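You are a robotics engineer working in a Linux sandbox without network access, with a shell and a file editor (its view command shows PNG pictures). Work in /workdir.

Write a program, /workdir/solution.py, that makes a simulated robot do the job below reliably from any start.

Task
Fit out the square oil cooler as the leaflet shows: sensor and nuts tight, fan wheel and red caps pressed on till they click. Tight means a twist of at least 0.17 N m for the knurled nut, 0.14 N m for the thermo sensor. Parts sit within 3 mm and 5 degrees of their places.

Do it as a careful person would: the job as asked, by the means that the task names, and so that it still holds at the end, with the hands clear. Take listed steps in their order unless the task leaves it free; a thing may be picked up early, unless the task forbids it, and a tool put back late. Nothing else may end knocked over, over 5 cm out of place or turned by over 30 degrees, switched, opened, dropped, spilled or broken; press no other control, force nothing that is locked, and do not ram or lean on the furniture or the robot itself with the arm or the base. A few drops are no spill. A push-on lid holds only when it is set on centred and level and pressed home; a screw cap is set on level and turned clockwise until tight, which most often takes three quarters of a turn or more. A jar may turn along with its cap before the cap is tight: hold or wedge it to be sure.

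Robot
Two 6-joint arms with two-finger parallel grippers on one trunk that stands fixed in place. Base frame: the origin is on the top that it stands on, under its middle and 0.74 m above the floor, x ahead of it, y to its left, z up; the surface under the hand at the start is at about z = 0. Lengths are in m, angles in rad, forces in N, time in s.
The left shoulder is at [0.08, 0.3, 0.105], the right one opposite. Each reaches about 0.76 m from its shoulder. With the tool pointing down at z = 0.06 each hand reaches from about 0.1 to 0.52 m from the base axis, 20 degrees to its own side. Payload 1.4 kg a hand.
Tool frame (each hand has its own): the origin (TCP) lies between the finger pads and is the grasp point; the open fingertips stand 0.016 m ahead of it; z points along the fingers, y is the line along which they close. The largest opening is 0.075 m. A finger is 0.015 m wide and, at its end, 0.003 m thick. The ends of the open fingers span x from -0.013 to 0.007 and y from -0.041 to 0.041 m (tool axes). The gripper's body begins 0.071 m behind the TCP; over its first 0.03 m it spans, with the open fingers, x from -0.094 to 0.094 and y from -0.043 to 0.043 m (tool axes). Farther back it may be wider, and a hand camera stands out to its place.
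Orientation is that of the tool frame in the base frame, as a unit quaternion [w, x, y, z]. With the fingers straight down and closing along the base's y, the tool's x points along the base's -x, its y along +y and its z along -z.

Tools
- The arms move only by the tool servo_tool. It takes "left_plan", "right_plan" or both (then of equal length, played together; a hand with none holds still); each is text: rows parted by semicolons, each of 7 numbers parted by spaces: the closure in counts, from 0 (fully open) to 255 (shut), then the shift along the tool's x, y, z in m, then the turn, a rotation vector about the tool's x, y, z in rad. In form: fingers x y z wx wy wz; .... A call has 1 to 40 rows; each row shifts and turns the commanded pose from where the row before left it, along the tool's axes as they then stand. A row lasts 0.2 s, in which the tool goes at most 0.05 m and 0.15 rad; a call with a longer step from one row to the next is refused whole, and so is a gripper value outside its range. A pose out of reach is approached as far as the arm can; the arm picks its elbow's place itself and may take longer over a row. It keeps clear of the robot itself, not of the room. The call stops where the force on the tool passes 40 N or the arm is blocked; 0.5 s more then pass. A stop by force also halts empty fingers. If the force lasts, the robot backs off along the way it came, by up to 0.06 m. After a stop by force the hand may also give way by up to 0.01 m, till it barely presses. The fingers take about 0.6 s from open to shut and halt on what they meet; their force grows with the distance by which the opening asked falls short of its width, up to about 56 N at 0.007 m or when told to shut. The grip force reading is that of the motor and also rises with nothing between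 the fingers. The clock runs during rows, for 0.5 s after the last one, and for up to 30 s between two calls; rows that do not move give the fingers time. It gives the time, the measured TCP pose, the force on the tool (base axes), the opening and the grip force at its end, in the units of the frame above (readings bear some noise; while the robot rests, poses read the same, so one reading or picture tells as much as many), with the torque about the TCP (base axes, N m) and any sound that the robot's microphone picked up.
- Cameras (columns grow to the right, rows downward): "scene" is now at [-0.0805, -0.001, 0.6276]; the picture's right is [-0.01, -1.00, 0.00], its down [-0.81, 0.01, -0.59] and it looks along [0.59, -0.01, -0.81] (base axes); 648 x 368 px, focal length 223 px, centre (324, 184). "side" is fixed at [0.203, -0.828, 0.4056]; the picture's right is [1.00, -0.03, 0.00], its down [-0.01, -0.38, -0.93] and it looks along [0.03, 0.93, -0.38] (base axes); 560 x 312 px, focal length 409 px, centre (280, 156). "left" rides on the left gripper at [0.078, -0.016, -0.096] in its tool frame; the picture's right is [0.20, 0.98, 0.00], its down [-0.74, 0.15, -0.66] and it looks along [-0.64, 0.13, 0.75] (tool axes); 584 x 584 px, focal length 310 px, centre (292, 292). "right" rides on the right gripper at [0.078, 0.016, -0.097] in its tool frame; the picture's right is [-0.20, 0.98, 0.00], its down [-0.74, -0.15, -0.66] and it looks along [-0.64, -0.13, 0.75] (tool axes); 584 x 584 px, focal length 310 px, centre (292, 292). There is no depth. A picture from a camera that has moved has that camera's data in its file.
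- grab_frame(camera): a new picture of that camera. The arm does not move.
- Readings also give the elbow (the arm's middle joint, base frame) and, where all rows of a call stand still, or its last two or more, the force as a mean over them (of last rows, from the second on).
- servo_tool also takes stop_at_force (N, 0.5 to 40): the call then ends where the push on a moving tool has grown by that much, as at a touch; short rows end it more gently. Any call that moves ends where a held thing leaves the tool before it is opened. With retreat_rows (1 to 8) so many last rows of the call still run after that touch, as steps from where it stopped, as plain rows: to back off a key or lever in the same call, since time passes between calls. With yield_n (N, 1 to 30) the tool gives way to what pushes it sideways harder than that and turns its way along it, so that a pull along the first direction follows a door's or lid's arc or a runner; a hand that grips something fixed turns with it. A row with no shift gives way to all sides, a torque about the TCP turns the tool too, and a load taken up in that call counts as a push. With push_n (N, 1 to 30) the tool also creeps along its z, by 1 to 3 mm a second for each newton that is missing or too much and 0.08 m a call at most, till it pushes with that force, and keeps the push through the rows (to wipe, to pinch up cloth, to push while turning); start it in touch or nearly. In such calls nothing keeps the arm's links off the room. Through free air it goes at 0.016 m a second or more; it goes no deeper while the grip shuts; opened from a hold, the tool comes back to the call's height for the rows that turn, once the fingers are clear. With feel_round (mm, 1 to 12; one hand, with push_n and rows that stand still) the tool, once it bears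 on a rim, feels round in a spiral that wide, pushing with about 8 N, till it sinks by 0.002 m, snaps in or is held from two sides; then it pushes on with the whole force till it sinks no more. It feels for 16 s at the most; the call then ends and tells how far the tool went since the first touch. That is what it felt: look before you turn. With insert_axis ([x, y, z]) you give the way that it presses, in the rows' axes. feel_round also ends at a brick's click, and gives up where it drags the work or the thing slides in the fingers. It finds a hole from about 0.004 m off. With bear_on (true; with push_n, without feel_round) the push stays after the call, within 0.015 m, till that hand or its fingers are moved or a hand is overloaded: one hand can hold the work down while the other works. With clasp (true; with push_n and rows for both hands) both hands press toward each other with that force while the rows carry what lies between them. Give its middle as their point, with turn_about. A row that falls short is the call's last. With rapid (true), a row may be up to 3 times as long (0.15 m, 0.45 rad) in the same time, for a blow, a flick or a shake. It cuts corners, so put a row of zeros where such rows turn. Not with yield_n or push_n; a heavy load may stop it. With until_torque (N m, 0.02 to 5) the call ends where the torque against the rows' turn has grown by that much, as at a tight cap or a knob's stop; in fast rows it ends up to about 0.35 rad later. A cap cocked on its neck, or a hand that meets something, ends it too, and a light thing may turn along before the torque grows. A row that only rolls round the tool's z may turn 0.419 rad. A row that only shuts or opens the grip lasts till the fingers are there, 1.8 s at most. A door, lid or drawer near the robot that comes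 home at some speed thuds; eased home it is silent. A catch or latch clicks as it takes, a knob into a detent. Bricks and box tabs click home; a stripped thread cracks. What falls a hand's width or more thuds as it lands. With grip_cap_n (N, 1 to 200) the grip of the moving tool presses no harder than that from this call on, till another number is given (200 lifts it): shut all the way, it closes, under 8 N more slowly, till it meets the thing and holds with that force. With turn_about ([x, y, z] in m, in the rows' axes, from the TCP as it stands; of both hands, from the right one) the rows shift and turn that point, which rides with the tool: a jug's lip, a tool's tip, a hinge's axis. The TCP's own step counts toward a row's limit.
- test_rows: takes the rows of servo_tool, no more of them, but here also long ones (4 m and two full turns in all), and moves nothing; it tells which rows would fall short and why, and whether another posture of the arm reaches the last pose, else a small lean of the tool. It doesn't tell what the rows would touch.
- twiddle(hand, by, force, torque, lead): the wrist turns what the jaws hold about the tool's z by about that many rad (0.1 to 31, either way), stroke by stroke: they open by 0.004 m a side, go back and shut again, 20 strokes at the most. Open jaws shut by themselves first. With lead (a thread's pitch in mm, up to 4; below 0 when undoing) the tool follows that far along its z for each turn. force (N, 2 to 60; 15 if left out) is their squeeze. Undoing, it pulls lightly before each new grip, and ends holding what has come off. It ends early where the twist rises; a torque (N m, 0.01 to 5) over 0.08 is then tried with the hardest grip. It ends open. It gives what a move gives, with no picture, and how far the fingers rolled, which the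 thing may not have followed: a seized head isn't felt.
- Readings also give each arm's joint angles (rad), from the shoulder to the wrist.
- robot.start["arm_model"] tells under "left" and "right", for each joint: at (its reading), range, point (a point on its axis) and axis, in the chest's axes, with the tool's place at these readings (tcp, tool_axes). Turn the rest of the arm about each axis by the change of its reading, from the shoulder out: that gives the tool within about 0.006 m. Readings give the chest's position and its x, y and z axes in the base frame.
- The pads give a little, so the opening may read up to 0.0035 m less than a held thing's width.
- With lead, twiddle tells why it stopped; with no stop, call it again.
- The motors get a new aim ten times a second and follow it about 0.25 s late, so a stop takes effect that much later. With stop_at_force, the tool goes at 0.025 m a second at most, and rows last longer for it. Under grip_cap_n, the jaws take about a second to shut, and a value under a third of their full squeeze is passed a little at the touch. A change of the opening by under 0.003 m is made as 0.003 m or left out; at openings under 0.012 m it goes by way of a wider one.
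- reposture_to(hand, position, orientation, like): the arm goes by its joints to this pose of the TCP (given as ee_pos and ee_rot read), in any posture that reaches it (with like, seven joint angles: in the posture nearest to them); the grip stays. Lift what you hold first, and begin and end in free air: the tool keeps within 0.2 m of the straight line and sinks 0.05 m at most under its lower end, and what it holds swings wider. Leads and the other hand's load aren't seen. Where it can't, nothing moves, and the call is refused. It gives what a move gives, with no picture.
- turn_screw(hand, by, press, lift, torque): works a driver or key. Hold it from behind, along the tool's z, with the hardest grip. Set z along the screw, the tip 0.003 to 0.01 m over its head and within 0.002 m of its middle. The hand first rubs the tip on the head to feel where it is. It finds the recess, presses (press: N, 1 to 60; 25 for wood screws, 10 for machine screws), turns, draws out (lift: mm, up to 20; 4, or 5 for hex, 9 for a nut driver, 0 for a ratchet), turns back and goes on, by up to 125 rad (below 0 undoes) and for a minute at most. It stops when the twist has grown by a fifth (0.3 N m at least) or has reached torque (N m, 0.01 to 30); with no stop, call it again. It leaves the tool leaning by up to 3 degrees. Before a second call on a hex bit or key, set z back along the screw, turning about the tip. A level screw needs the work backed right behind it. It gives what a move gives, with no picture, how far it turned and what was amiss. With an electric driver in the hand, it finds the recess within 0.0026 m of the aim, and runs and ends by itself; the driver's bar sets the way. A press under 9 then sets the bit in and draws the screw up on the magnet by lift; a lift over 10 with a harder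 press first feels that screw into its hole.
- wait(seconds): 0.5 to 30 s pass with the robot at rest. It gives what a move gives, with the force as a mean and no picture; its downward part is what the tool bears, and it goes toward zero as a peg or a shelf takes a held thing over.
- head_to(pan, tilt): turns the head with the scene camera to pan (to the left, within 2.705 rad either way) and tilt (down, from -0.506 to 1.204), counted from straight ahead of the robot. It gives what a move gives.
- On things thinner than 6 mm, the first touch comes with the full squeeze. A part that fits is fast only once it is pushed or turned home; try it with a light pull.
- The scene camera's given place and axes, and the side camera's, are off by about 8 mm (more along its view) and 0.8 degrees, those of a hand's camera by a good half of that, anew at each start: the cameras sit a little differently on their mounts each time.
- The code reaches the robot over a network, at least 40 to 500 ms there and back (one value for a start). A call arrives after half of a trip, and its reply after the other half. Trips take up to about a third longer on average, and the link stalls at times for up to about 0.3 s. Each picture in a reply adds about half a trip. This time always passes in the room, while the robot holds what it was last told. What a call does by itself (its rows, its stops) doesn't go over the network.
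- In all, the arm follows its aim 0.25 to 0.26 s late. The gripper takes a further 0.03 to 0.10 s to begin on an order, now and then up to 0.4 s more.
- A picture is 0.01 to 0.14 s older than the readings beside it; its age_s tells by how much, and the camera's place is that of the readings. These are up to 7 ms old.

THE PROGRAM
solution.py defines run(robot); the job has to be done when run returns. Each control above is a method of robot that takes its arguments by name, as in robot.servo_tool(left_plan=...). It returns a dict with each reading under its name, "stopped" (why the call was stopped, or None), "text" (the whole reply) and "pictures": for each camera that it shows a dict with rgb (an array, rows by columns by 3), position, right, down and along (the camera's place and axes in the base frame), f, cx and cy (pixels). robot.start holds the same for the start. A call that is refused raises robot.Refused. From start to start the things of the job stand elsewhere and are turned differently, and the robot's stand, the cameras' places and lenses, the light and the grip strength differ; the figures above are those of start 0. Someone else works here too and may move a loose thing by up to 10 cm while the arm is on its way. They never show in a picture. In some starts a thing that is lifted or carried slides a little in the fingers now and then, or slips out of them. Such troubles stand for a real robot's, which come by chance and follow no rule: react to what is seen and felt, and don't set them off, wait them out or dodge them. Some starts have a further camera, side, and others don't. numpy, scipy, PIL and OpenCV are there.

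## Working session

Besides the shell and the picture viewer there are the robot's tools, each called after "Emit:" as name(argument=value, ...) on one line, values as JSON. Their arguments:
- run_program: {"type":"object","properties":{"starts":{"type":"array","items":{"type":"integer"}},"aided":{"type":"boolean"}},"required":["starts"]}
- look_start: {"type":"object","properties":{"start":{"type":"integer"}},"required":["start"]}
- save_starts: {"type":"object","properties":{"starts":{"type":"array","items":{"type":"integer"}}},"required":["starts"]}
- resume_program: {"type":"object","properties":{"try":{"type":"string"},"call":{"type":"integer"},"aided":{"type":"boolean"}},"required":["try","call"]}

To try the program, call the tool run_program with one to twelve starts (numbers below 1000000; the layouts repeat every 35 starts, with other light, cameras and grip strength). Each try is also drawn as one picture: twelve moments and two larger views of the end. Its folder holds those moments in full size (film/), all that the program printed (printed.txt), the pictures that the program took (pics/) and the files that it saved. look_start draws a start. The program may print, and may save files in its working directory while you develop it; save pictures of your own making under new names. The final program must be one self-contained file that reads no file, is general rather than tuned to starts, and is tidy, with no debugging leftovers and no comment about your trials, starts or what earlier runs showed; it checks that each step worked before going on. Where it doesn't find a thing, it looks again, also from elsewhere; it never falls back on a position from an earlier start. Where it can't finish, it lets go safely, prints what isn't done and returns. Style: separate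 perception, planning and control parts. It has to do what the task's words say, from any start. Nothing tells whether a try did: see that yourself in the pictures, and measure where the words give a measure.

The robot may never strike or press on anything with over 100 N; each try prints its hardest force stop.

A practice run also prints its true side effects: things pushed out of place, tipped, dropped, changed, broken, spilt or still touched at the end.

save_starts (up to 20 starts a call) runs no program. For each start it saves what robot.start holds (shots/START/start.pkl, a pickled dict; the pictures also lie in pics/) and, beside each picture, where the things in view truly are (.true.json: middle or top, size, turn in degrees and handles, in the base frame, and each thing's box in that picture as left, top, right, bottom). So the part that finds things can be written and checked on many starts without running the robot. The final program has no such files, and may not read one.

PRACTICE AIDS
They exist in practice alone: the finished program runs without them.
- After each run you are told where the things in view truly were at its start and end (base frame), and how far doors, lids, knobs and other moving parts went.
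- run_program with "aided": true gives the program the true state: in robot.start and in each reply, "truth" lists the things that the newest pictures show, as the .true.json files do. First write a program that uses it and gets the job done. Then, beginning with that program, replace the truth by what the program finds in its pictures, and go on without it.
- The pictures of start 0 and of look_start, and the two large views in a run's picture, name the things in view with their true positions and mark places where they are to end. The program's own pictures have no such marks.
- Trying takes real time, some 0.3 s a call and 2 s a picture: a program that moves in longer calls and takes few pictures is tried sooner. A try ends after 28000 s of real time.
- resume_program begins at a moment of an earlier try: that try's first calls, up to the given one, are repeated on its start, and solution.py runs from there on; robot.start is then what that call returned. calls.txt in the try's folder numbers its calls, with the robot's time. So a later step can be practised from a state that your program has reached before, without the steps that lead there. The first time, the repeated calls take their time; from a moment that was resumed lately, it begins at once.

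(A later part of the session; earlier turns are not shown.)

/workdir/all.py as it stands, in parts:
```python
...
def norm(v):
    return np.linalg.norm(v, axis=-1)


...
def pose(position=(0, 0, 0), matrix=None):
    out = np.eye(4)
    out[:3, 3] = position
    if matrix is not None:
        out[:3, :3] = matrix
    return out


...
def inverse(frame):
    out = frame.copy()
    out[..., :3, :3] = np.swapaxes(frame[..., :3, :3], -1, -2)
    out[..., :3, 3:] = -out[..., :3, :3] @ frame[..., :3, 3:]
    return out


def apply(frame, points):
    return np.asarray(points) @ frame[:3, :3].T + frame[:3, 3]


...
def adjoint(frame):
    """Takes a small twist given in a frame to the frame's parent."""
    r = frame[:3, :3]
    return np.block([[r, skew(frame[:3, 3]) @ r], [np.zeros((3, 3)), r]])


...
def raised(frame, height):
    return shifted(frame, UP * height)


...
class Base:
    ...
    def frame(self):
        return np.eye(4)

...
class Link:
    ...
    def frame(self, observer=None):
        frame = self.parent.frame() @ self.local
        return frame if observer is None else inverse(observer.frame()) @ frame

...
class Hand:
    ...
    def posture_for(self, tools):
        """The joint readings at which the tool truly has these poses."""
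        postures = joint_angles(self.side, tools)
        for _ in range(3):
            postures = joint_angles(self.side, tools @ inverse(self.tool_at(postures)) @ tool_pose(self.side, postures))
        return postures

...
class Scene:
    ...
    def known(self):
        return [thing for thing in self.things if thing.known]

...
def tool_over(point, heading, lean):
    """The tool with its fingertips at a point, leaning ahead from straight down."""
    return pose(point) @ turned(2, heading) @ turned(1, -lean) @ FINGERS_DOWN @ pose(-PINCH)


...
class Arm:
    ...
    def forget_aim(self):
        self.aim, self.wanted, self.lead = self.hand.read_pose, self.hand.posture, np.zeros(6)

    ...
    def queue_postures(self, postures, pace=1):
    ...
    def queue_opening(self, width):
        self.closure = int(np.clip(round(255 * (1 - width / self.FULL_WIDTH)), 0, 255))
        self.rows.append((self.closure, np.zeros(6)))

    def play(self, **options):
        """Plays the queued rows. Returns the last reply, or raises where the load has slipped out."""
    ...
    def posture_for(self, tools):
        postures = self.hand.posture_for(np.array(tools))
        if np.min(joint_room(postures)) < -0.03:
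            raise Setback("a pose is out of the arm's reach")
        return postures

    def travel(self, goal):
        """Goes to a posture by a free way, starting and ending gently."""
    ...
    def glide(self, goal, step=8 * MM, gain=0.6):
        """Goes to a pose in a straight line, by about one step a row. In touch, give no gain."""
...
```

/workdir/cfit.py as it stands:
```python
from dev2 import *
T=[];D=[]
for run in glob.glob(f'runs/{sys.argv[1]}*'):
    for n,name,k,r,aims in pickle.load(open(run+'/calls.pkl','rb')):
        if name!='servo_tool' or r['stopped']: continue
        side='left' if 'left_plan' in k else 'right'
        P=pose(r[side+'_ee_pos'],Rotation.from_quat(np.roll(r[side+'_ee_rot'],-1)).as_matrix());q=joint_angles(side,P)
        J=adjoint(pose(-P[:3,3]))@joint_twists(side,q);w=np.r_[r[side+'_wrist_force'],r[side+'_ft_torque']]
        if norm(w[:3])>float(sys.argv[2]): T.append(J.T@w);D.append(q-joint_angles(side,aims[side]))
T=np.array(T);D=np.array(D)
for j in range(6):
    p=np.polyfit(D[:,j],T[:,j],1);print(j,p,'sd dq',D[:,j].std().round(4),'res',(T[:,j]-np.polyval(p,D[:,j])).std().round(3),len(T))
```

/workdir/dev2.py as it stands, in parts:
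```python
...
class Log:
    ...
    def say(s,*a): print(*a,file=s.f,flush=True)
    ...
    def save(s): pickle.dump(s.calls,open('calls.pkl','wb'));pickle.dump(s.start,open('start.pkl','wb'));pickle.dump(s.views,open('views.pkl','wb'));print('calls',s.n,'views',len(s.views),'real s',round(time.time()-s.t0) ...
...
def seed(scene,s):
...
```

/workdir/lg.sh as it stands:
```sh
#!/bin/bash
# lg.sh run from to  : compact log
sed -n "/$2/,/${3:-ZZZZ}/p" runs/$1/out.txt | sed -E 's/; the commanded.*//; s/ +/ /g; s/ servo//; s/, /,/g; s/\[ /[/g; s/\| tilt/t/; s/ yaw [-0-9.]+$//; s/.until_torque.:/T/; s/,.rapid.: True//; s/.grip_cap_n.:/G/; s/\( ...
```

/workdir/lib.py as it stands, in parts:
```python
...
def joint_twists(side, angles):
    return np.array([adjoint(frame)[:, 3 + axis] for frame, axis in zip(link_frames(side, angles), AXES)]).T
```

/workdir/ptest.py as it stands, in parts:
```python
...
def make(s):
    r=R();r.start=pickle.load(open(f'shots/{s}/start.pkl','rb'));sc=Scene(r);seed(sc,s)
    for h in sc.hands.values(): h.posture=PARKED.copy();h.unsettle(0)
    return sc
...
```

View /workdir/v/a.png

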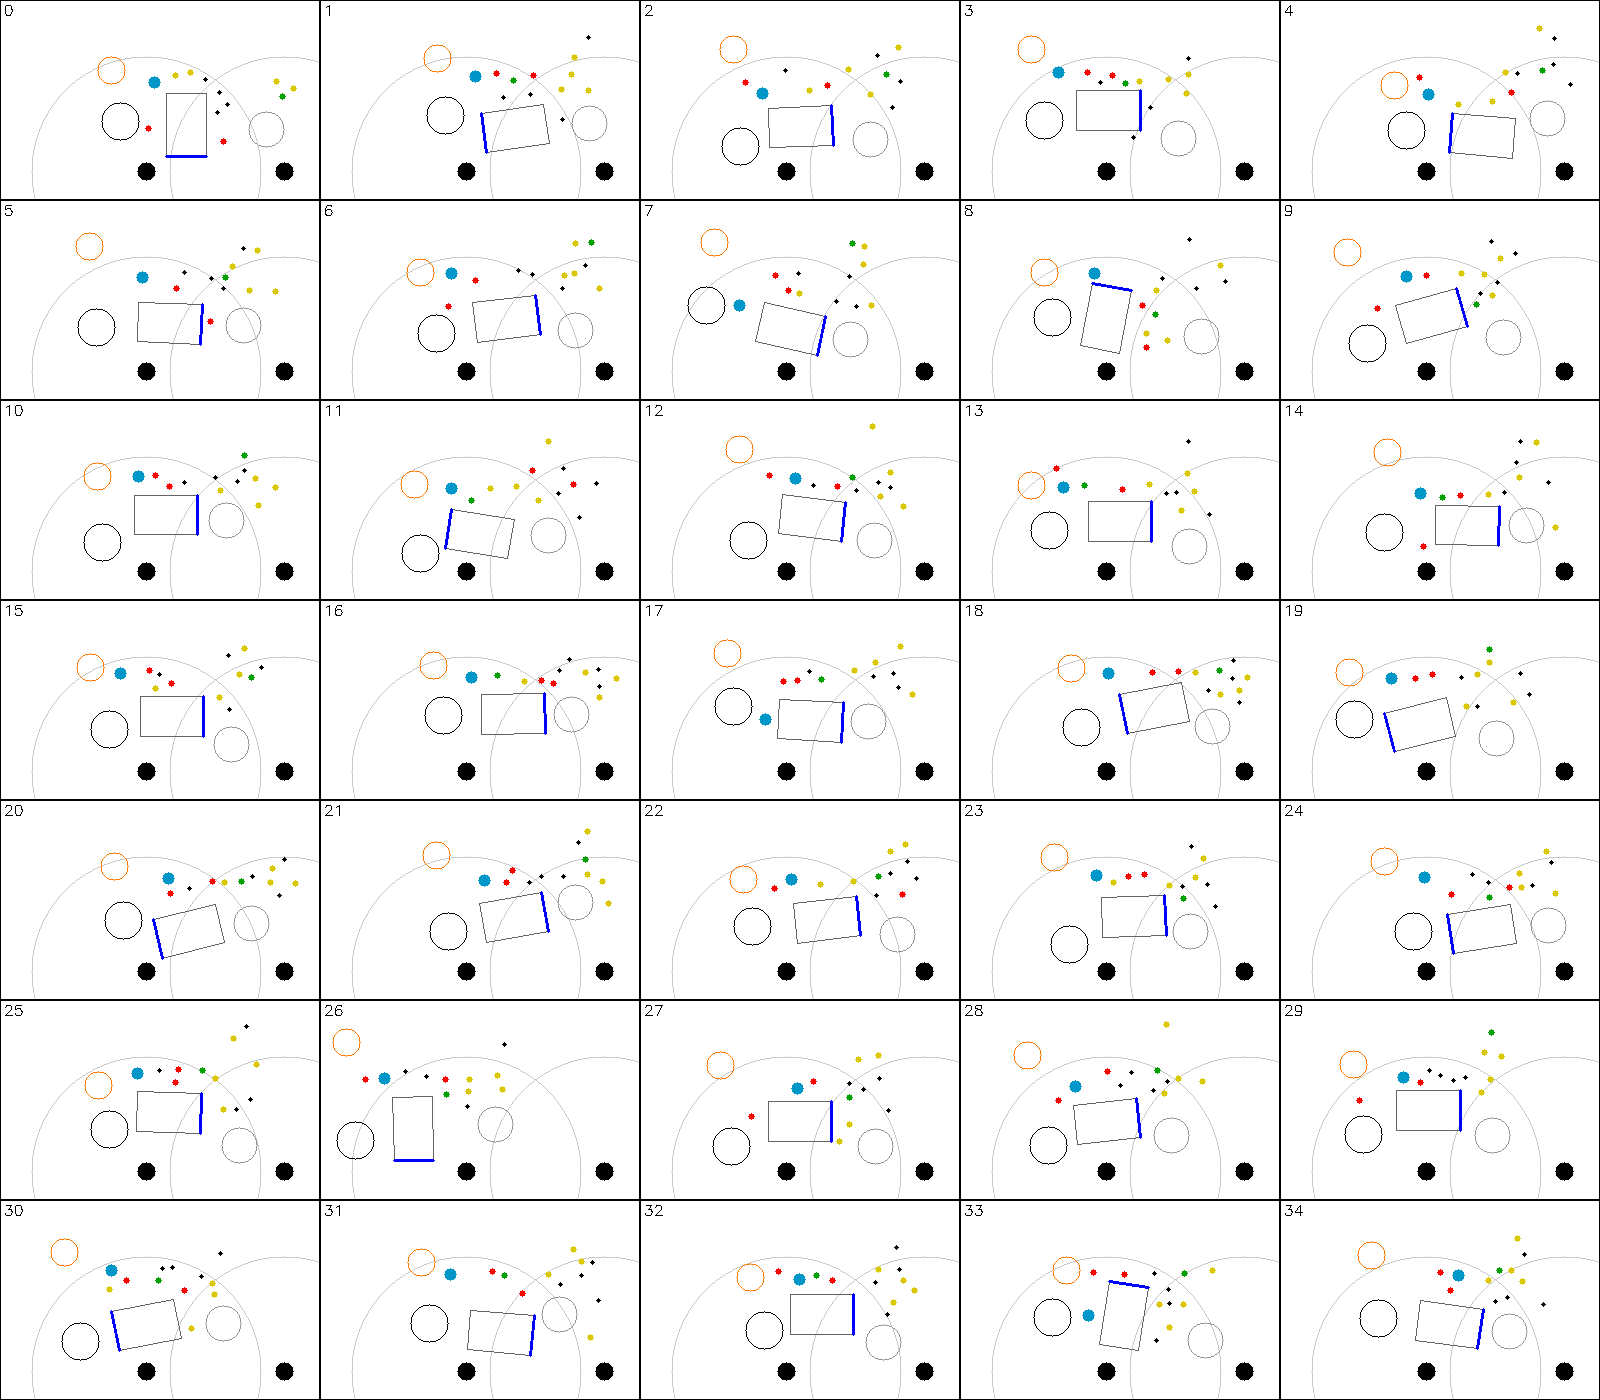

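```bash
cd /workdir && cat > t1.py <<'E'
from ptest import *
for s in range(35):
    sc=make(s);L=sc.all(LEAFLET)
    for t in sc.known():
        if t.kind in PARTS:
            r=[norm((t.place-b)[:2]) for b in BASES.values()]
            p=[apply(inverse(l.frame()),t.place)[:2]*1e3 for l in L]
            if min(r)>.6: print(s,t.kind.name,np.round(r,3)*1e3,'A',np.round(p[0]),'B',np.round(p[1]))
E
python3 t1.py; cat mont.py; ls shots/12/pics shots/28/pics shots/19/pics
```

```text
3 fan wheel [ 619. 1063.] A [ 53. 349.] B [ 87. 983.]
4 knurled nut [792. 630.] A [ 149. -267.] B [179. 370.]
7 fan wheel [ 642. 1071.] A [ 88. 336.] B [121. 975.]
7 thermo sensor [626. 638.] A [  84. -264.] B [117. 375.]
7 knurled nut [643. 602.] A [  72. -319.] B [105. 320.]
8 rubber spacer [679. 620.] A [  95. -261.] B [112. 406.]
9 fan wheel [ 621. 1075.] A [ 46. 386.] B [  76. 1002.]
9 rubber spacer [632. 646.] A [  92. -241.] B [122. 375.]
11 knurled nut [670. 616.] A [  94. -234.] B [124. 404.]
12 knurled nut [733. 666.] A [ 142. -253.] B [185. 383.]
13 rubber spacer [668. 614.] A [  93. -286.] B [125. 352.]
21 knurled nut [807. 613.] A [ 128. -295.] B [162. 339.]
25 knurled nut [689. 616.] A [ 100. -251.] B [132. 382.]
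25 rubber spacer [766. 651.] A [ 155. -308.] B [187. 325.]
26 fan wheel [ 765. 1253.] A [ 79. 384.] B [122. 981.]
28 fan wheel [ 609. 1069.] A [ 25. 344.] B [  62. 1003.]
28 knurled nut [687. 721.] A [ 158. -260.] B [195. 399.]
29 thermo sensor [669. 682.] A [ 127. -262.] B [166. 374.]
30 fan wheel [ 629. 1087.] A [ 34. 354.] B [  79. 1015.]
34 knurled nut [702. 614.] A [ 107. -274.] B [136. 365.]
import sys,cv2,numpy as np
def mont(files,cols=3,scale=1.0,rot=False,crop=None,out='v/a.png',label=True):
    ims=[]
    for f in files:
        im=cv2.imread(f) if isinstance(f,str) else f
        if crop: im=im[crop[1]:crop[3],crop[0]:crop[2]]
        if rot: im=im[::-1,::-1]
        im=cv2.resize(np.ascontiguousarray(im),None,fx=scale,fy=scale,interpolation=cv2.INTER_CUBIC if scale>=1 else cv2.INTER_AREA)
        if label and isinstance(f,str): cv2.putText(im,f.split('/')[-1][:-4],(2,12),0,.45,(0,255,255),1)
        ims.append(im)
    h=max(i.shape[0] for i in ims);w=max(i.shape[1] for i in ims)
    ims=[np.pad(i,((0,h-i.shape[0]),(0,w-i.shape[1]),(0,0))) for i in ims]
    cols=min(cols,len(ims))
    while len(ims)%cols: ims.append(np.zeros_like(ims[0]))
    cv2.imwrite(out,np.vstack([np.hstack(ims[i:i+cols]) for i in range(0,len(ims),cols)]))
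if __name__=='__main__':
    import argparse
    p=argparse.ArgumentParser();p.add_argument('f',nargs='+');p.add_argument('-c',type=int,default=3);p.add_argument('-s',type=float,default=1);p.add_argument('-r',action='store_true');p.add_argument('-k');p.add_argument('-o',default='v/a.png')
    a=p.parse_args();mont(a.f,a.c,a.s,a.r,[int(v) for v in a.k.split(',')] if a.k else None,a.o)
shots/12/pics:
000_left.json
000_left.png
000_left.true.json
000_right.json
000_right.png
000_right.true.json
000_scene.json
000_scene.png
000_scene.true.json
000_side.json
000_side.png
000_side.true.json

shots/19/pics:
000_left.json
000_left.png
000_left.true.json
000_right.json
000_right.png
000_right.true.json
000_scene.json
000_scene.png
000_scene.true.json
000_side.json
000_side.png
000_side.true.json

shots/28/pics:
000_left.json
000_left.png
000_left.true.json
000_right.json
000_right.png
000_right.true.json
000_scene.json
000_scene.png
000_scene.true.json
000_side.json
000_side.png
000_side.true.json
```

```bash
cd /workdir && python3 mont.py shots/{11,12,28}/pics/000_side.png shots/9/pics/000_side.png -c 2 -s 2.6 -k 280,20,560,220 2>/dev/null || python3 mont.py shots/{12,28}/pics/000_side.png -c 2 -s 2.6 -k 280,20,560,220
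```

```text
(no output)
```

View /workdir/v/a.png

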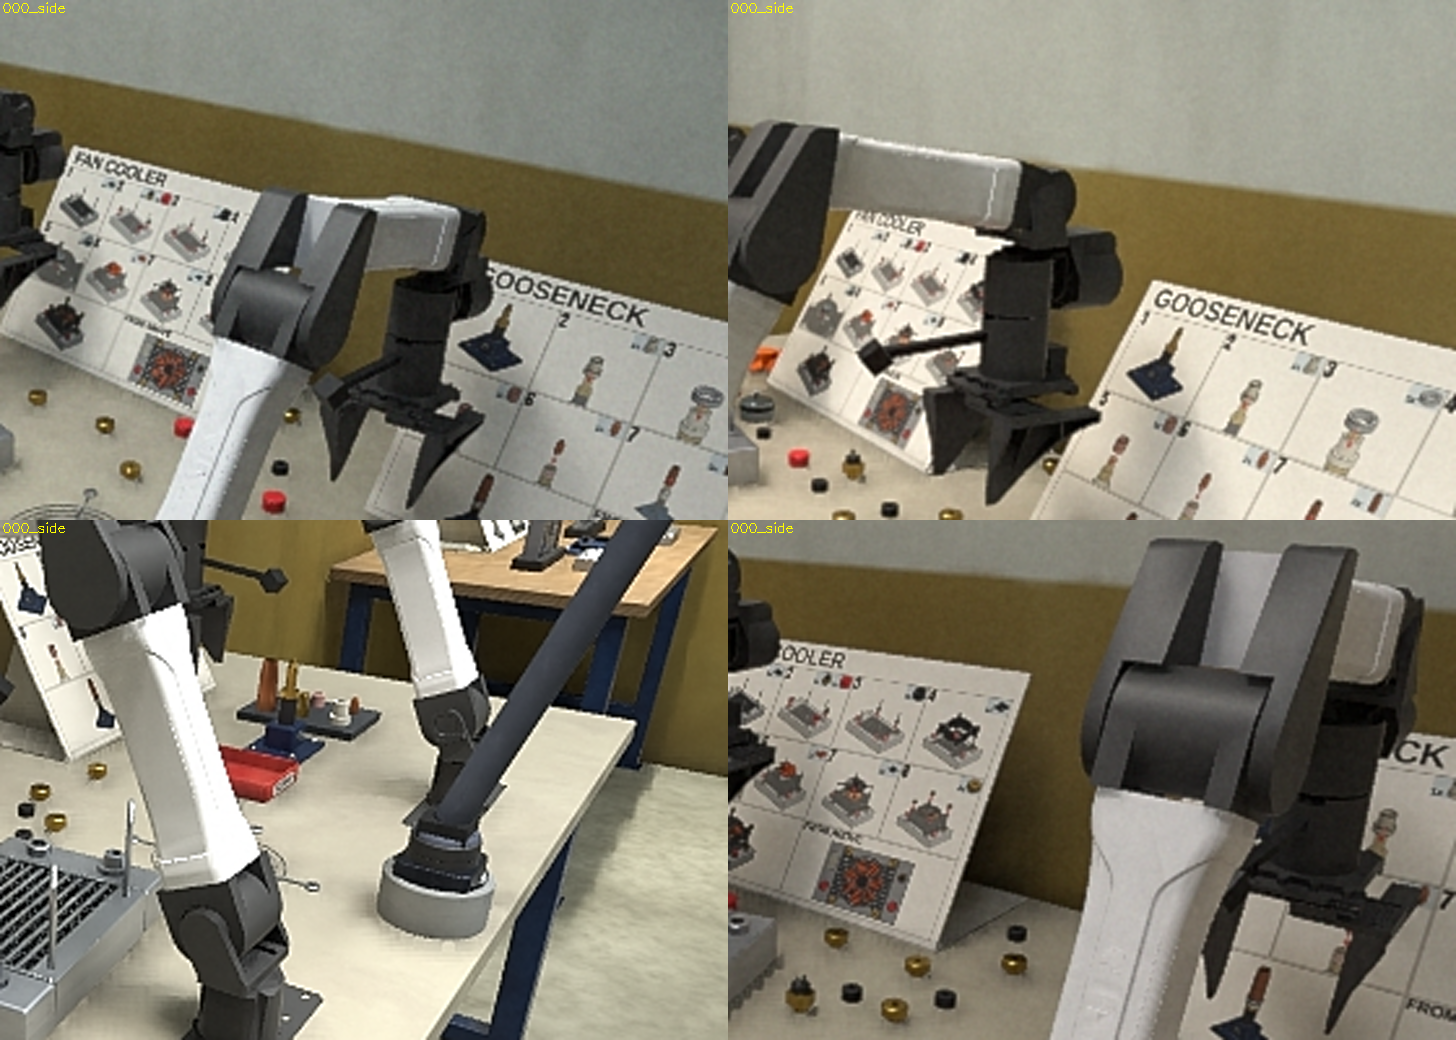

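```bash
cd /workdir && cat > solution.py <<'E'
import sys; sys.path.insert(0,'/workdir')
from dev2 import *
def run(robot):
    log=Log(robot);scene=Scene(log);seed(scene,0);arm=Arm(log,scene,'right');log.arms={'right':arm};h=arm.hand
    K=np.array([80,80,80,10,10,10.])
    arm.queue_opening(0)
    for p,lean in(((.33,-.12,.005),10),((.47,-.15,.005),35)):
        T=tool_over(np.array(p),20*DEG,lean*DEG)
        arm.travel(arm.posture_for(raised(T,.03)));arm.glide(T,3*MM);arm.glide(raised(T,-.004),2*MM,0)
        arm.forget_aim();q=h.posture.copy()
        J=adjoint(pose(-apply(h.read_pose,mm(0,0,16))))@joint_twists('right',q)
        for f in [(0,0,5),(0,0,10),(0,0,15),(0,0,20),(5,0,20),(-5,0,20),(0,5,20),(0,-5,20),(0,0,25),(0,0,10),(0,0,0)]:
            goal=q-J[:3].T@np.array(f,float)/K
            arm.FRICTION=np.zeros(6);arm.queue_postures(np.linspace(arm.wanted,goal,4)[1:]);arm.queue_postures([goal]*2);r=arm.play();log.say('   want',f,'dq',(h.posture-q)*1e3)
            if r['stopped']: break
        arm.glide(raised(T,.03),8*MM,0)
    log.save()
E
```

```text
(no output)
```

Emit:
run_program(starts=[0], aided=true)

```text
start 0: the program ran to its end; ended at 44 s after 24 calls; force stops 0; side effects: none; picture: runs/018_start0/film.png
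truly, at the start (base frame, m): square oil cooler middle [0.262, 0.125, 0.069], turned 180.0 degrees; fan shroud middle [0.276, 0.411, 0.03], turned -175.0 degrees; fan motor middle [0.445, 0.263, 0.02], turned 154.0 degrees; fan guard middle [0.243, -0.223, 0.009], turned 75.0 degrees; rubber spacer middle [0.459, 0.041, 0.006], turned -30.0 degrees; rubber spacer middle [0.352, -0.054, 0.006], turned 100.0 degrees; rubber spacer middle [0.316, -0.013, 0.006], turned -168.0 degrees; rubber spacer middle [0.404, -0.021, 0.006], turned -141.0 degrees; fan wheel middle [0.497, 0.45, 0.012], turned -87.0 degrees; knurled nut middle [0.475, 0.173, 0.008], turned -56.0 degrees; knurled nut middle [0.418, -0.341, 0.008], turned 57.0 degrees; knurled nut middle [0.487, 0.108, 0.008], turned 65.0 degrees; knurled nut middle [0.452, -0.266, 0.008], turned -95.0 degrees; port cap middle [0.246, 0.289, 0.008], turned -82.0 degrees; port cap middle [0.191, -0.036, 0.008], turned -151.0 degrees; thermo sensor middle [0.386, -0.292, 0.018], turned 96.0 degrees
truly, at the end (base frame, m): square oil cooler middle [0.262, 0.125, 0.069], turned 180.0 degrees; fan shroud middle [0.276, 0.411, 0.03], turned -175.0 degrees; fan motor middle [0.445, 0.263, 0.02], turned 154.0 degrees; fan guard middle [0.243, -0.223, 0.009], turned 75.0 degrees; rubber spacer middle [0.459, 0.041, 0.006], turned -30.0 degrees; rubber spacer middle [0.352, -0.054, 0.006], turned 100.0 degrees; rubber spacer middle [0.316, -0.013, 0.006], turned -168.0 degrees; rubber spacer middle [0.404, -0.021, 0.006], turned -141.0 degrees; fan wheel middle [0.497, 0.45, 0.012], turned -87.0 degrees; knurled nut middle [0.475, 0.173, 0.008], turned -56.0 degrees; knurled nut middle [0.418, -0.341, 0.008], turned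 57.0 degrees; knurled nut middle [0.487, 0.108, 0.008], turned 65.0 degrees; knurled nut middle [0.452, -0.266, 0.008], turned -95.0 degrees; port cap middle [0.246, 0.289, 0.008], turned -82.0 degrees; port cap middle [0.191, -0.036, 0.008], turned -151.0 degrees; thermo sensor middle [0.386, -0.292, 0.018], turned 96.0 degrees
calls 24 views 0 real s 48
```

```bash
cd /workdir && ./lg.sh 018_start0 '#1 ' | sed -z 's/\n want/ want/g'; python3 cfit.py 018 4
```

```text
#1 t3 r 9 p [325.9 -120.8 45.6] F [2.2,0.7,-0.7] [0.01,0.04,0.08] w 0.0 40.0 
#2 t6 r 11 p [326.3 -120.4 18.3] F [0.3,-0.3,1.8] [-0.04,0.05,0.0] w 0.0 39.6 
#3 t7 r 3 p [326.6 -119.7 16.4] F [-0.2,-0.2,4.2] [0.02,0.03,0.07] w 0.0 39.8 
#4 t9 r 5 p [326.4 -120.1 16.1] F [1.7,1.0,10.1] [0.01,0.1,-0.01] w 0.0 38.9  want (0,0,5) dq [0.12 -4.08 6.56 -6.15 -1.58 -0.06]
#5 t10 r 5 p [326.1 -120.1 15.5] F [-0.5,-1.3,13.2] [0.04,0.08,-0.01] w 0.0 40.0  want (0,0,10) dq [1.38 -3.46 8.3 -7.69 -3.8 2.99]
#6 t12 r 5 p [326.2 -120.6 15.3] F [-2.9,-2.1,17.3] [0.08,-0.08,-0.04] w 0.0 39.7  want (0,0,15) dq [0.5 -1.59 6.72 -5.39 -4.7 2.07]
#7 t14 r 5 p [326.2 -120.8 15.1] F [-1.0,-1.1,23.1] [0.0,-0.04,0.02] w 0.0 39.5  want (0,0,20) dq [-0. -1.67 7.7 -6.3 -4.62 1.58]
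#8 t15 r 5 p [321.4 -122.5 13.7] F [4.3,-1.2,23.0] [0.06,-0.16,0.03] w 0.0 40.1  want (5,0,20) dq [1.98 -1.07 13.34 5.75 -1.4 2.48]
#9 t17 r 5 p [328. -121.2 15.2] F [-4.1,0.0,23.1] [0.07,0.13,0.03] w 0.0 39.3  want (-5,0,20) dq [-3.27 -2.13 7.79 -11.37 -6.92 4.3 ]
#10 t18 r 5 p [325.3 -124.4 14.2] F [-0.5,2.8,22.1] [0.16,0.0,0.03] w 0.0 40.5  want (0,5,20) dq [-3.78 0.51 8.79 2.49 -12.07 -0.26]
#11 t20 r 5 p [325.3 -118.6 15.4] F [-0.5,-4.4,23.2] [-0.05,0.02,0.05] w 0.0 39.1  want (0,-5,20) dq [3.37 0.67 3.5 -3.03 1.88 5.52]
#12 t22 r 5 p [324.1 -122.6 13. ] F [-0.5,-0.2,26.4] [0.0,-0.04,-0.03] w 0.0 39.9  want (0,0,25) dq [-0.33 1.95 12.17 -2.72 -6.16 1.67]
#13 t23 r 5 p [326.5 -120.3 15.8] F [-0.6,-0.7,14.3] [0.0,0.03,0.02] w 0.0 39.5  want (0,0,10) dq [0.76 -0.88 3.64 -3.01 -4.75 2.33]
#14 t25 r 5 p [326.9 -120.1 16.2] F [-0.3,-0.1,4.6] [0.03,0.01,-0.01] w 0.0 39.8  want (0,0,0) dq [-0.62 -4.48 6.64 -7.68 -2.58 3.03]
#15 t26 r 4 p [323.1 -122.8 34. ] F [0.6,-0.4,-1.3] [0.08,-0.05,0.02] w 0.0 39.5 
#16 t29 r 10 p [464.7 -152.6 52.7] F [1.3,0.9,1.6] [-0.03,0.12,-0.05] w 0.0 40.0 
#17 t32 r 11 p [462.7 -152.8 19.9] F [0.4,0.0,1.8] [-0.03,0.02,-0.01] w 0.0 40.2 
#18 t33 r 3 p [463.5 -152.6 15.4] F [0.4,-0.3,1.4] [-0.04,0.08,-0.03] w 0.0 40.2 
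#19 t35 r 5 p [460. -152.8 10.7] F [-0.1,-0.2,7.2] [0.01,0.0,0.01] w 0.0 39.6  want (0,0,5) dq [2.57 4.32 9.52 -1.33 0.33 -3.13]
#20 t37 r 5 p [459.3 -153.4 9.9] F [-3.3,-2.3,11.1] [0.03,-0.1,0.02] w 0.0 39.8  want (0,0,10) dq [2.26 5.28 9.93 1.49 -0.12 -5.64]
#21 t38 r 5 p [457.6 -153.5 8.8] F [-1.2,-0.8,16.7] [-0.02,-0.11,-0.03] w 0.0 39.9  want (0,0,15) dq [3.11 5.41 11.99 5.54 0.31 -4.28]
#22 t40 r 5 p [454.8 -155.6 5.8] F [-1.0,0.0,21.8] [0.05,-0.12,0.02] w 0.0 40.2  want (0,0,20) dq [1.25 7.33 17.27 11.46 -0.63 -5.67]
#23 t42 r 5 p [460.1 -152.1 10.9] F [-0.2,0.3,5.3] [-0.05,0.1,-0.05] w 0.0 39.5 ['stopped in row 5 : the arm was blocked (hand on something outside) want (5,0,20) dq [3.5 3.49 11.03 -4.81 1.46 -2.23]
#24 t44 r 5 p [453.5 -155.2 28.2] F [0.5,0.1,-1.6] [0.01,-0.1,0.01] w 0.0 39.8 
0 [72.7  -0.11] sd dq 0.0058 res 0.226 16
1 [76.71 -0.93] sd dq 0.0288 res 0.283 16
2 [75.17 -1.06] sd dq 0.0213 res 0.71 16
3 [9.16 0.21] sd dq 0.077 res 0.297 16
4 [9.05 0.01] sd dq 0.0298 res 0.084 16
5 [ 7.75 -0.03] sd dq 0.0079 res 0.043 16
```

```bash
cd /workdir; grep -h "blocked" runs/018_start0/out.txt; grep -oh "heard[^']*" runs/*/out.txt | sort | uniq -c; grep -n "not home" runs/016*/out.txt; grep -h "left the tool" runs/*/out.txt | cut -c1-260
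```

```text
#23 t42 r servo 5  p [ 460.1 -152.1   10.9] F [-0.2, 0.3, 5.3] [-0.05, 0.1, -0.05] w 0.0 39.5 ['stopped in row 5 (right hand): the arm was blocked (hand on something outside); the commanded pose is now the measured one']
     11 heard: snap
runs/016_start1/out.txt:219:PRINT Trying again: the port cap is not home.
#182 t304 l servo 32  p [173.4 -51.4 148.3] F [1.7, -1.9, -0.3] [-0.04, 0.04, -0.03] w 0.0 0.0 ['stopped in row 5 (left hand): the held thing left the tool; the commanded pose is now the measured one']
#231 t436 l servo 20  p [428.4 263.9 213.7] F [0.0, -0.9, 0.9] [0.02, 0.0, 0.05] w 17.2 0.1 ['stopped in row 6 (left hand): the held thing left the tool; the commanded pose is now the measured one']
#227 t451 l servo 5  p [209.1 598.4  99.7] F [0.1, 0.0, 0.1] [0.0, 0.01, 0.02] w 0.0 41.9 ['stopped in row 5 (left hand): the held thing left the tool; the commanded pose is now the measured one']
#499 t1012 l servo 18 {'until_torque': 0.3, 'rapid': True} p [236.3 227.5 148. ] F [-0.4, 0.7, 0.5] [0.02, 0.03, -0.06] w 0.0 40.9 ['stopped in row 11 (left hand): the held thing left the tool; the commanded pose is now the measured one']
#552 t1167 l servo 18 {'until_torque': 0.3, 'rapid': True} p [415.7 357.5 142.5] F [1.8, -2.0, -0.8] [0.02, -0.05, 0.03] w 0.0 41.3 ['stopped in row 12 (left hand): the held thing left the tool; the commanded pose is now the measured one']
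```

```bash
cd /workdir && sed -n '190,222p' runs/016_start1/out.txt | sed -E 's/ +/ /g' | sed -z 's/\n lag/ lag/g' | cut -c1-190; W=200 ./lg.sh 016_start3 '^#494 ' '^#506 '
```

```text
#82 t185 l servo 3 p [267.4 202.4 85.9] F [-0.7, -0.8, 0.4] [0.03, 0.02, 0.02] w 25.0 24.7  lag [-0.5 0.5 0.4]
#83 t187 l servo 7 p [268.7 202.2 77.3] F [-0.3, -1.1, 1.2] [0.06, 0.01, -0.01] w 25.0 24.5  lag [0.7 0.4 0.3]
#84 t189 l servo 7 p [268.9 201.8 72.9] F [0.3, -0.3, 12.1] [-0.4, -0.28, 0.05] w 25.0 24.1  lag [ 0.9 0.2 11.9]
#85 t190 l servo 3 p [268.5 200.9 72.3] F [2.3, -0.2, 15.9] [-0.27, 0.05, 0.1] w 25.0 23.7  lag [ 0.7 -0.3 16.3]
#86 t192 l servo 3 p [268.4 200.7 71.8] F [1.1, 0.3, 20.2] [-0.24, 0.05, 0.1] w 25.0 24.3  lag [ 0.6 -0.4 20.8]
#87 t193 l servo 3 p [268.8 200.2 71. ] F [0.3, -0.4, 23.7] [-0.23, 0.06, 0.09] w 25.0 24.6  lag [ 1. -0.8 25. ]
#88 t195 l servo 3 p [267.6 200.5 69.8] F [0.5, 1.2, 25.5] [-0.26, -0.08, 0.05] w 25.0 24.0  lag [-0.2 -0.5 28.8]
#89 t196 l servo 3 p [267.1 200.4 67. ] F [0.4, 0.4, 28.1] [-0.23, -0.06, 0.05] w 25.0 24.2  lag [-0.7 -0.5 32. ]
#90 t198 l servo 3 p [267. 200.2 66.2] F [-1.0, -1.0, 31.8] [-0.22, -0.01, 0.09] w 25.0 24.4  lag [-0.8 -0.7 37.2]
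#91 t199 l servo 4 p [267.1 199.9 65.4] F [-0.8, 1.4, 37.7] [-0.37, -0.21, 0.05] w 25.0 24.2  lag [-0.7 -0.9 44.4]
#92 t201 l servo 6 p [268.2 200.3 72.4] F [-4.7, 2.5, 0.3] [-0.22, -0.34, 0.0] w 25.0 24.5  lag [ 0.4 -0.6 7. ]
RELEASE (-0.7 -0.9 1.5 | tilt 1.0 1.4 yaw -59.6)
#93 t202 l servo 1 p [269.1 200.5 72.9] F [0.1, 1.9, 1.5] [-0.11, 0.01, 0.08] w 36.0 0.2 
#94 t204 l servo 3 p [267.6 201.8 84.8] F [-2.9, 1.7, -1.4] [0.01, -0.04, 0.02] w 36.2 0.0  lag [-0.1 0.8 -2.4]
#95 pic left view 19
 oil cooler ok sup 0.65 share 0.57 sur 1.0 d[0.9 1.3 0.3] (246.5 84.0 0.0 | tilt -0.0 -0.0 yaw 97.9) true [247. 86.] z[ 0. 138.] tilt 0 yaw 98.0
 port cap ok sup 0.85 share 1.00 sur 1.2 d[ 0.4 -0.8 0.2] (271.2 202.1 51.8 | tilt -0.0 -0.0 yaw 38.3) true [271. 205.] z[52. 68.] tilt 0 yaw 133.0
PRINT Trying again: the port cap is not home.
#96 t206 l servo 1 p [267.7 201.5 84.9] F [-0.2, 0.6, -0.9] [0.03, -0.05, 0.01] w 36.2 0.1 
#97 t207 l servo 3 p [267.7 202.4 110.8] F [-0.8, -0.2, -1.5] [-0.02, -0.05, 0.05] w 36.2 0.2  lag [ 0.1 0.6 -4. ]
#494 t989 l 17 {G 25} p [255.6 212.4 147.2] F [1.6,-0.1,1.0] [-0.02,0.05,-0.04] w 22.7 21.1 
#495 t994 l 18 {T 0.3} p [258. 215.5 147. ] F [0.0,-0.9,1.6] [-0.12,-0.1,0.05] w 22.7 20.9 
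#496 t999 l 17 {G 25} p [255.8 212.5 146.5] F [0.2,0.1,1.1] [0.01,0.05,0.04] w 22.7 21.3 
#497 t1003 l 18 {T 0.3} p [258.2 215.4 145.9] F [2.2,-2.5,2.8] [0.01,0.08,0.06] w 22.7 21.5 
#498 t1008 l 17 {G 25} p [256.3 211.9 146.5] F [1.3,-0.3,1.9] [0.03,0.11,0.0] w 22.7 20.9 
#499 t1012 l 18 {T 0.3} p [236.3 227.5 148. ] F [-0.4,0.7,0.5] [0.02,0.03,-0.06] w 0.0 40.9 ['stopped in row 11 : the held thing left the tool
#500 t1016 l 11 {G 25} p [256.3 210.7 144.8] F [2.0,0.4,1.1] [0.02,0.03,-0.03] w 22.7 26.7 
#501 t1017 l 18 {T 0.3} p [255. 209.8 144.4] F [2.2,1.6,1.5] [-0.04,-0.04,-0.08] w 23.0 24.2 ['stopped in row 3 : the torque grew by the amount asked
#502 t1018 l 1 p [255.2 210.3 144.3] F [0.5,-0.4,0.6] [-0.02,-0.02,0.0] w 33.8 0.1 
#503 view 111 oil cooler ok 0.56 0.22 sur 1.1 d[-1. 1.4 0.4] (321.2 287.6 -0.1 t -0.0 0.0 yaw -90.4) true [328. 289.] z[0. 138.] tilt 0
 fan shroud ok 0.51 0.40 sur 4.1 d[-0.2 -0.2 0.6] (322.0 287.3 57.5 t 0.2 0.1 yaw -0.2) true [329. 289.] z[57. 117.] tilt 0
 fan guard ok 0.54 0.53 sur 1.2 d[0. -0.1 -0.2] (320.6 288.2 117.5 t 0.1 -0.2 yaw 89.8) true [327. 290.] z[117. 134.] tilt 0
 knurled nut ok 0.51 1.00 sur 2.4 d[0.3 -0.3 -0.8] (248.9 216.2 120.2 t -0.1 0.1 yaw 54.7) true [255. 218.] z[121. 137.] tilt 0
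#504 t1022 l 3 {G 45} p [255.4 216.7 145. ] F [0.8,-0.4,2.5] [-0.01,0.11,-0.01] w 23.0 42.3 
#505 t1024 l 19 {T 0.35} p [255.4 216.4 144.7] F [0.7,-0.4,1.6] [0.06,0.35,-0.04] w 22.7 42.0 ['stopped in row 4 : the torque grew by the amount asked
#506 t1025 l 1 p [255.5 216.4 144.7] F [0.5,0.2,-0.5] [0.02,0.0,0.01] w 33.8 0.1 
```

```bash
cd /workdir && for r in 016_start3 016_start0 016_start1; do grep -E "SWING|until_torque" runs/$r/out.txt | sed -E "s/#[0-9]+ t[0-9]+ . servo ([0-9]+) .*stopped in row ([0-9]+) .*: the (....).*/\2\/\1\3/; s/#[0-9]+ t[0-9]+ . servo ([0-9]+) .*/\1/" | tr '\n' ' ' | sed 's/SWING/\nSWING/g'; done; echo; grep -E "^TAKE" runs/016_start3/out.txt | sed -E 's/\(.*\)//' | tr '\n' ';'
```

```text
SWING left lean 0 arc 130 6 9 9 9 9 9 9 9 9 5/9torq 4/19torq 
SWING left lean 0 arc 240 18 18 18 18 18 18 18 18 18 4/18torq 15/19torq 
SWING left lean 0 arc 240 18 18 18 18 18 18 18 18 18 11/18held 3/18torq 4/19torq 
SWING left lean 0 arc 240 18 18 18 18 18 18 18 18 18 12/18held 11/18torq 13/19torq 
SWING left lean 5 arc 230 17 17 17 17 17 17 17 17 17 14/17torq 17/19torq 
SWING right lean 0 arc 160 8 9 9 9 9 9 9 9 9 4/9torq 5/19torq 
SWING left lean 0 arc 140 8 9 9 9 9 9 9 9 9 3/9torq 4/19torq 
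TAKE thermo sensor  real 115 cpu 23;TAKE port cap  real 290 cpu 27;TAKE port cap  real 353 cpu 29;TAKE rubber spacer  real 415 cpu 31;TAKE rubber spacer  real 478 cpu 33;TAKE rubber spacer  real 532 cpu 36;TAKE rubber spacer  real 590 cpu 38;TAKE fan shroud  real 736 cpu 42;TAKE fan shroud  real 764 cpu 44;TAKE fan motor  real 831 cpu 48;TAKE fan wheel  real 887 cpu 52;TAKE fan guard  real 1146 cpu 66;TAKE fan guard  real 1218 cpu 72;TAKE fan guard  real 1288 cpu 79;TAKE knurled nut  real 1356 cpu 87;TAKE knurled nut  real 1837 cpu 95;TAKE knurled nut  real 2395 cpu 104;TAKE knurled nut  real 2994 cpu 112;
```

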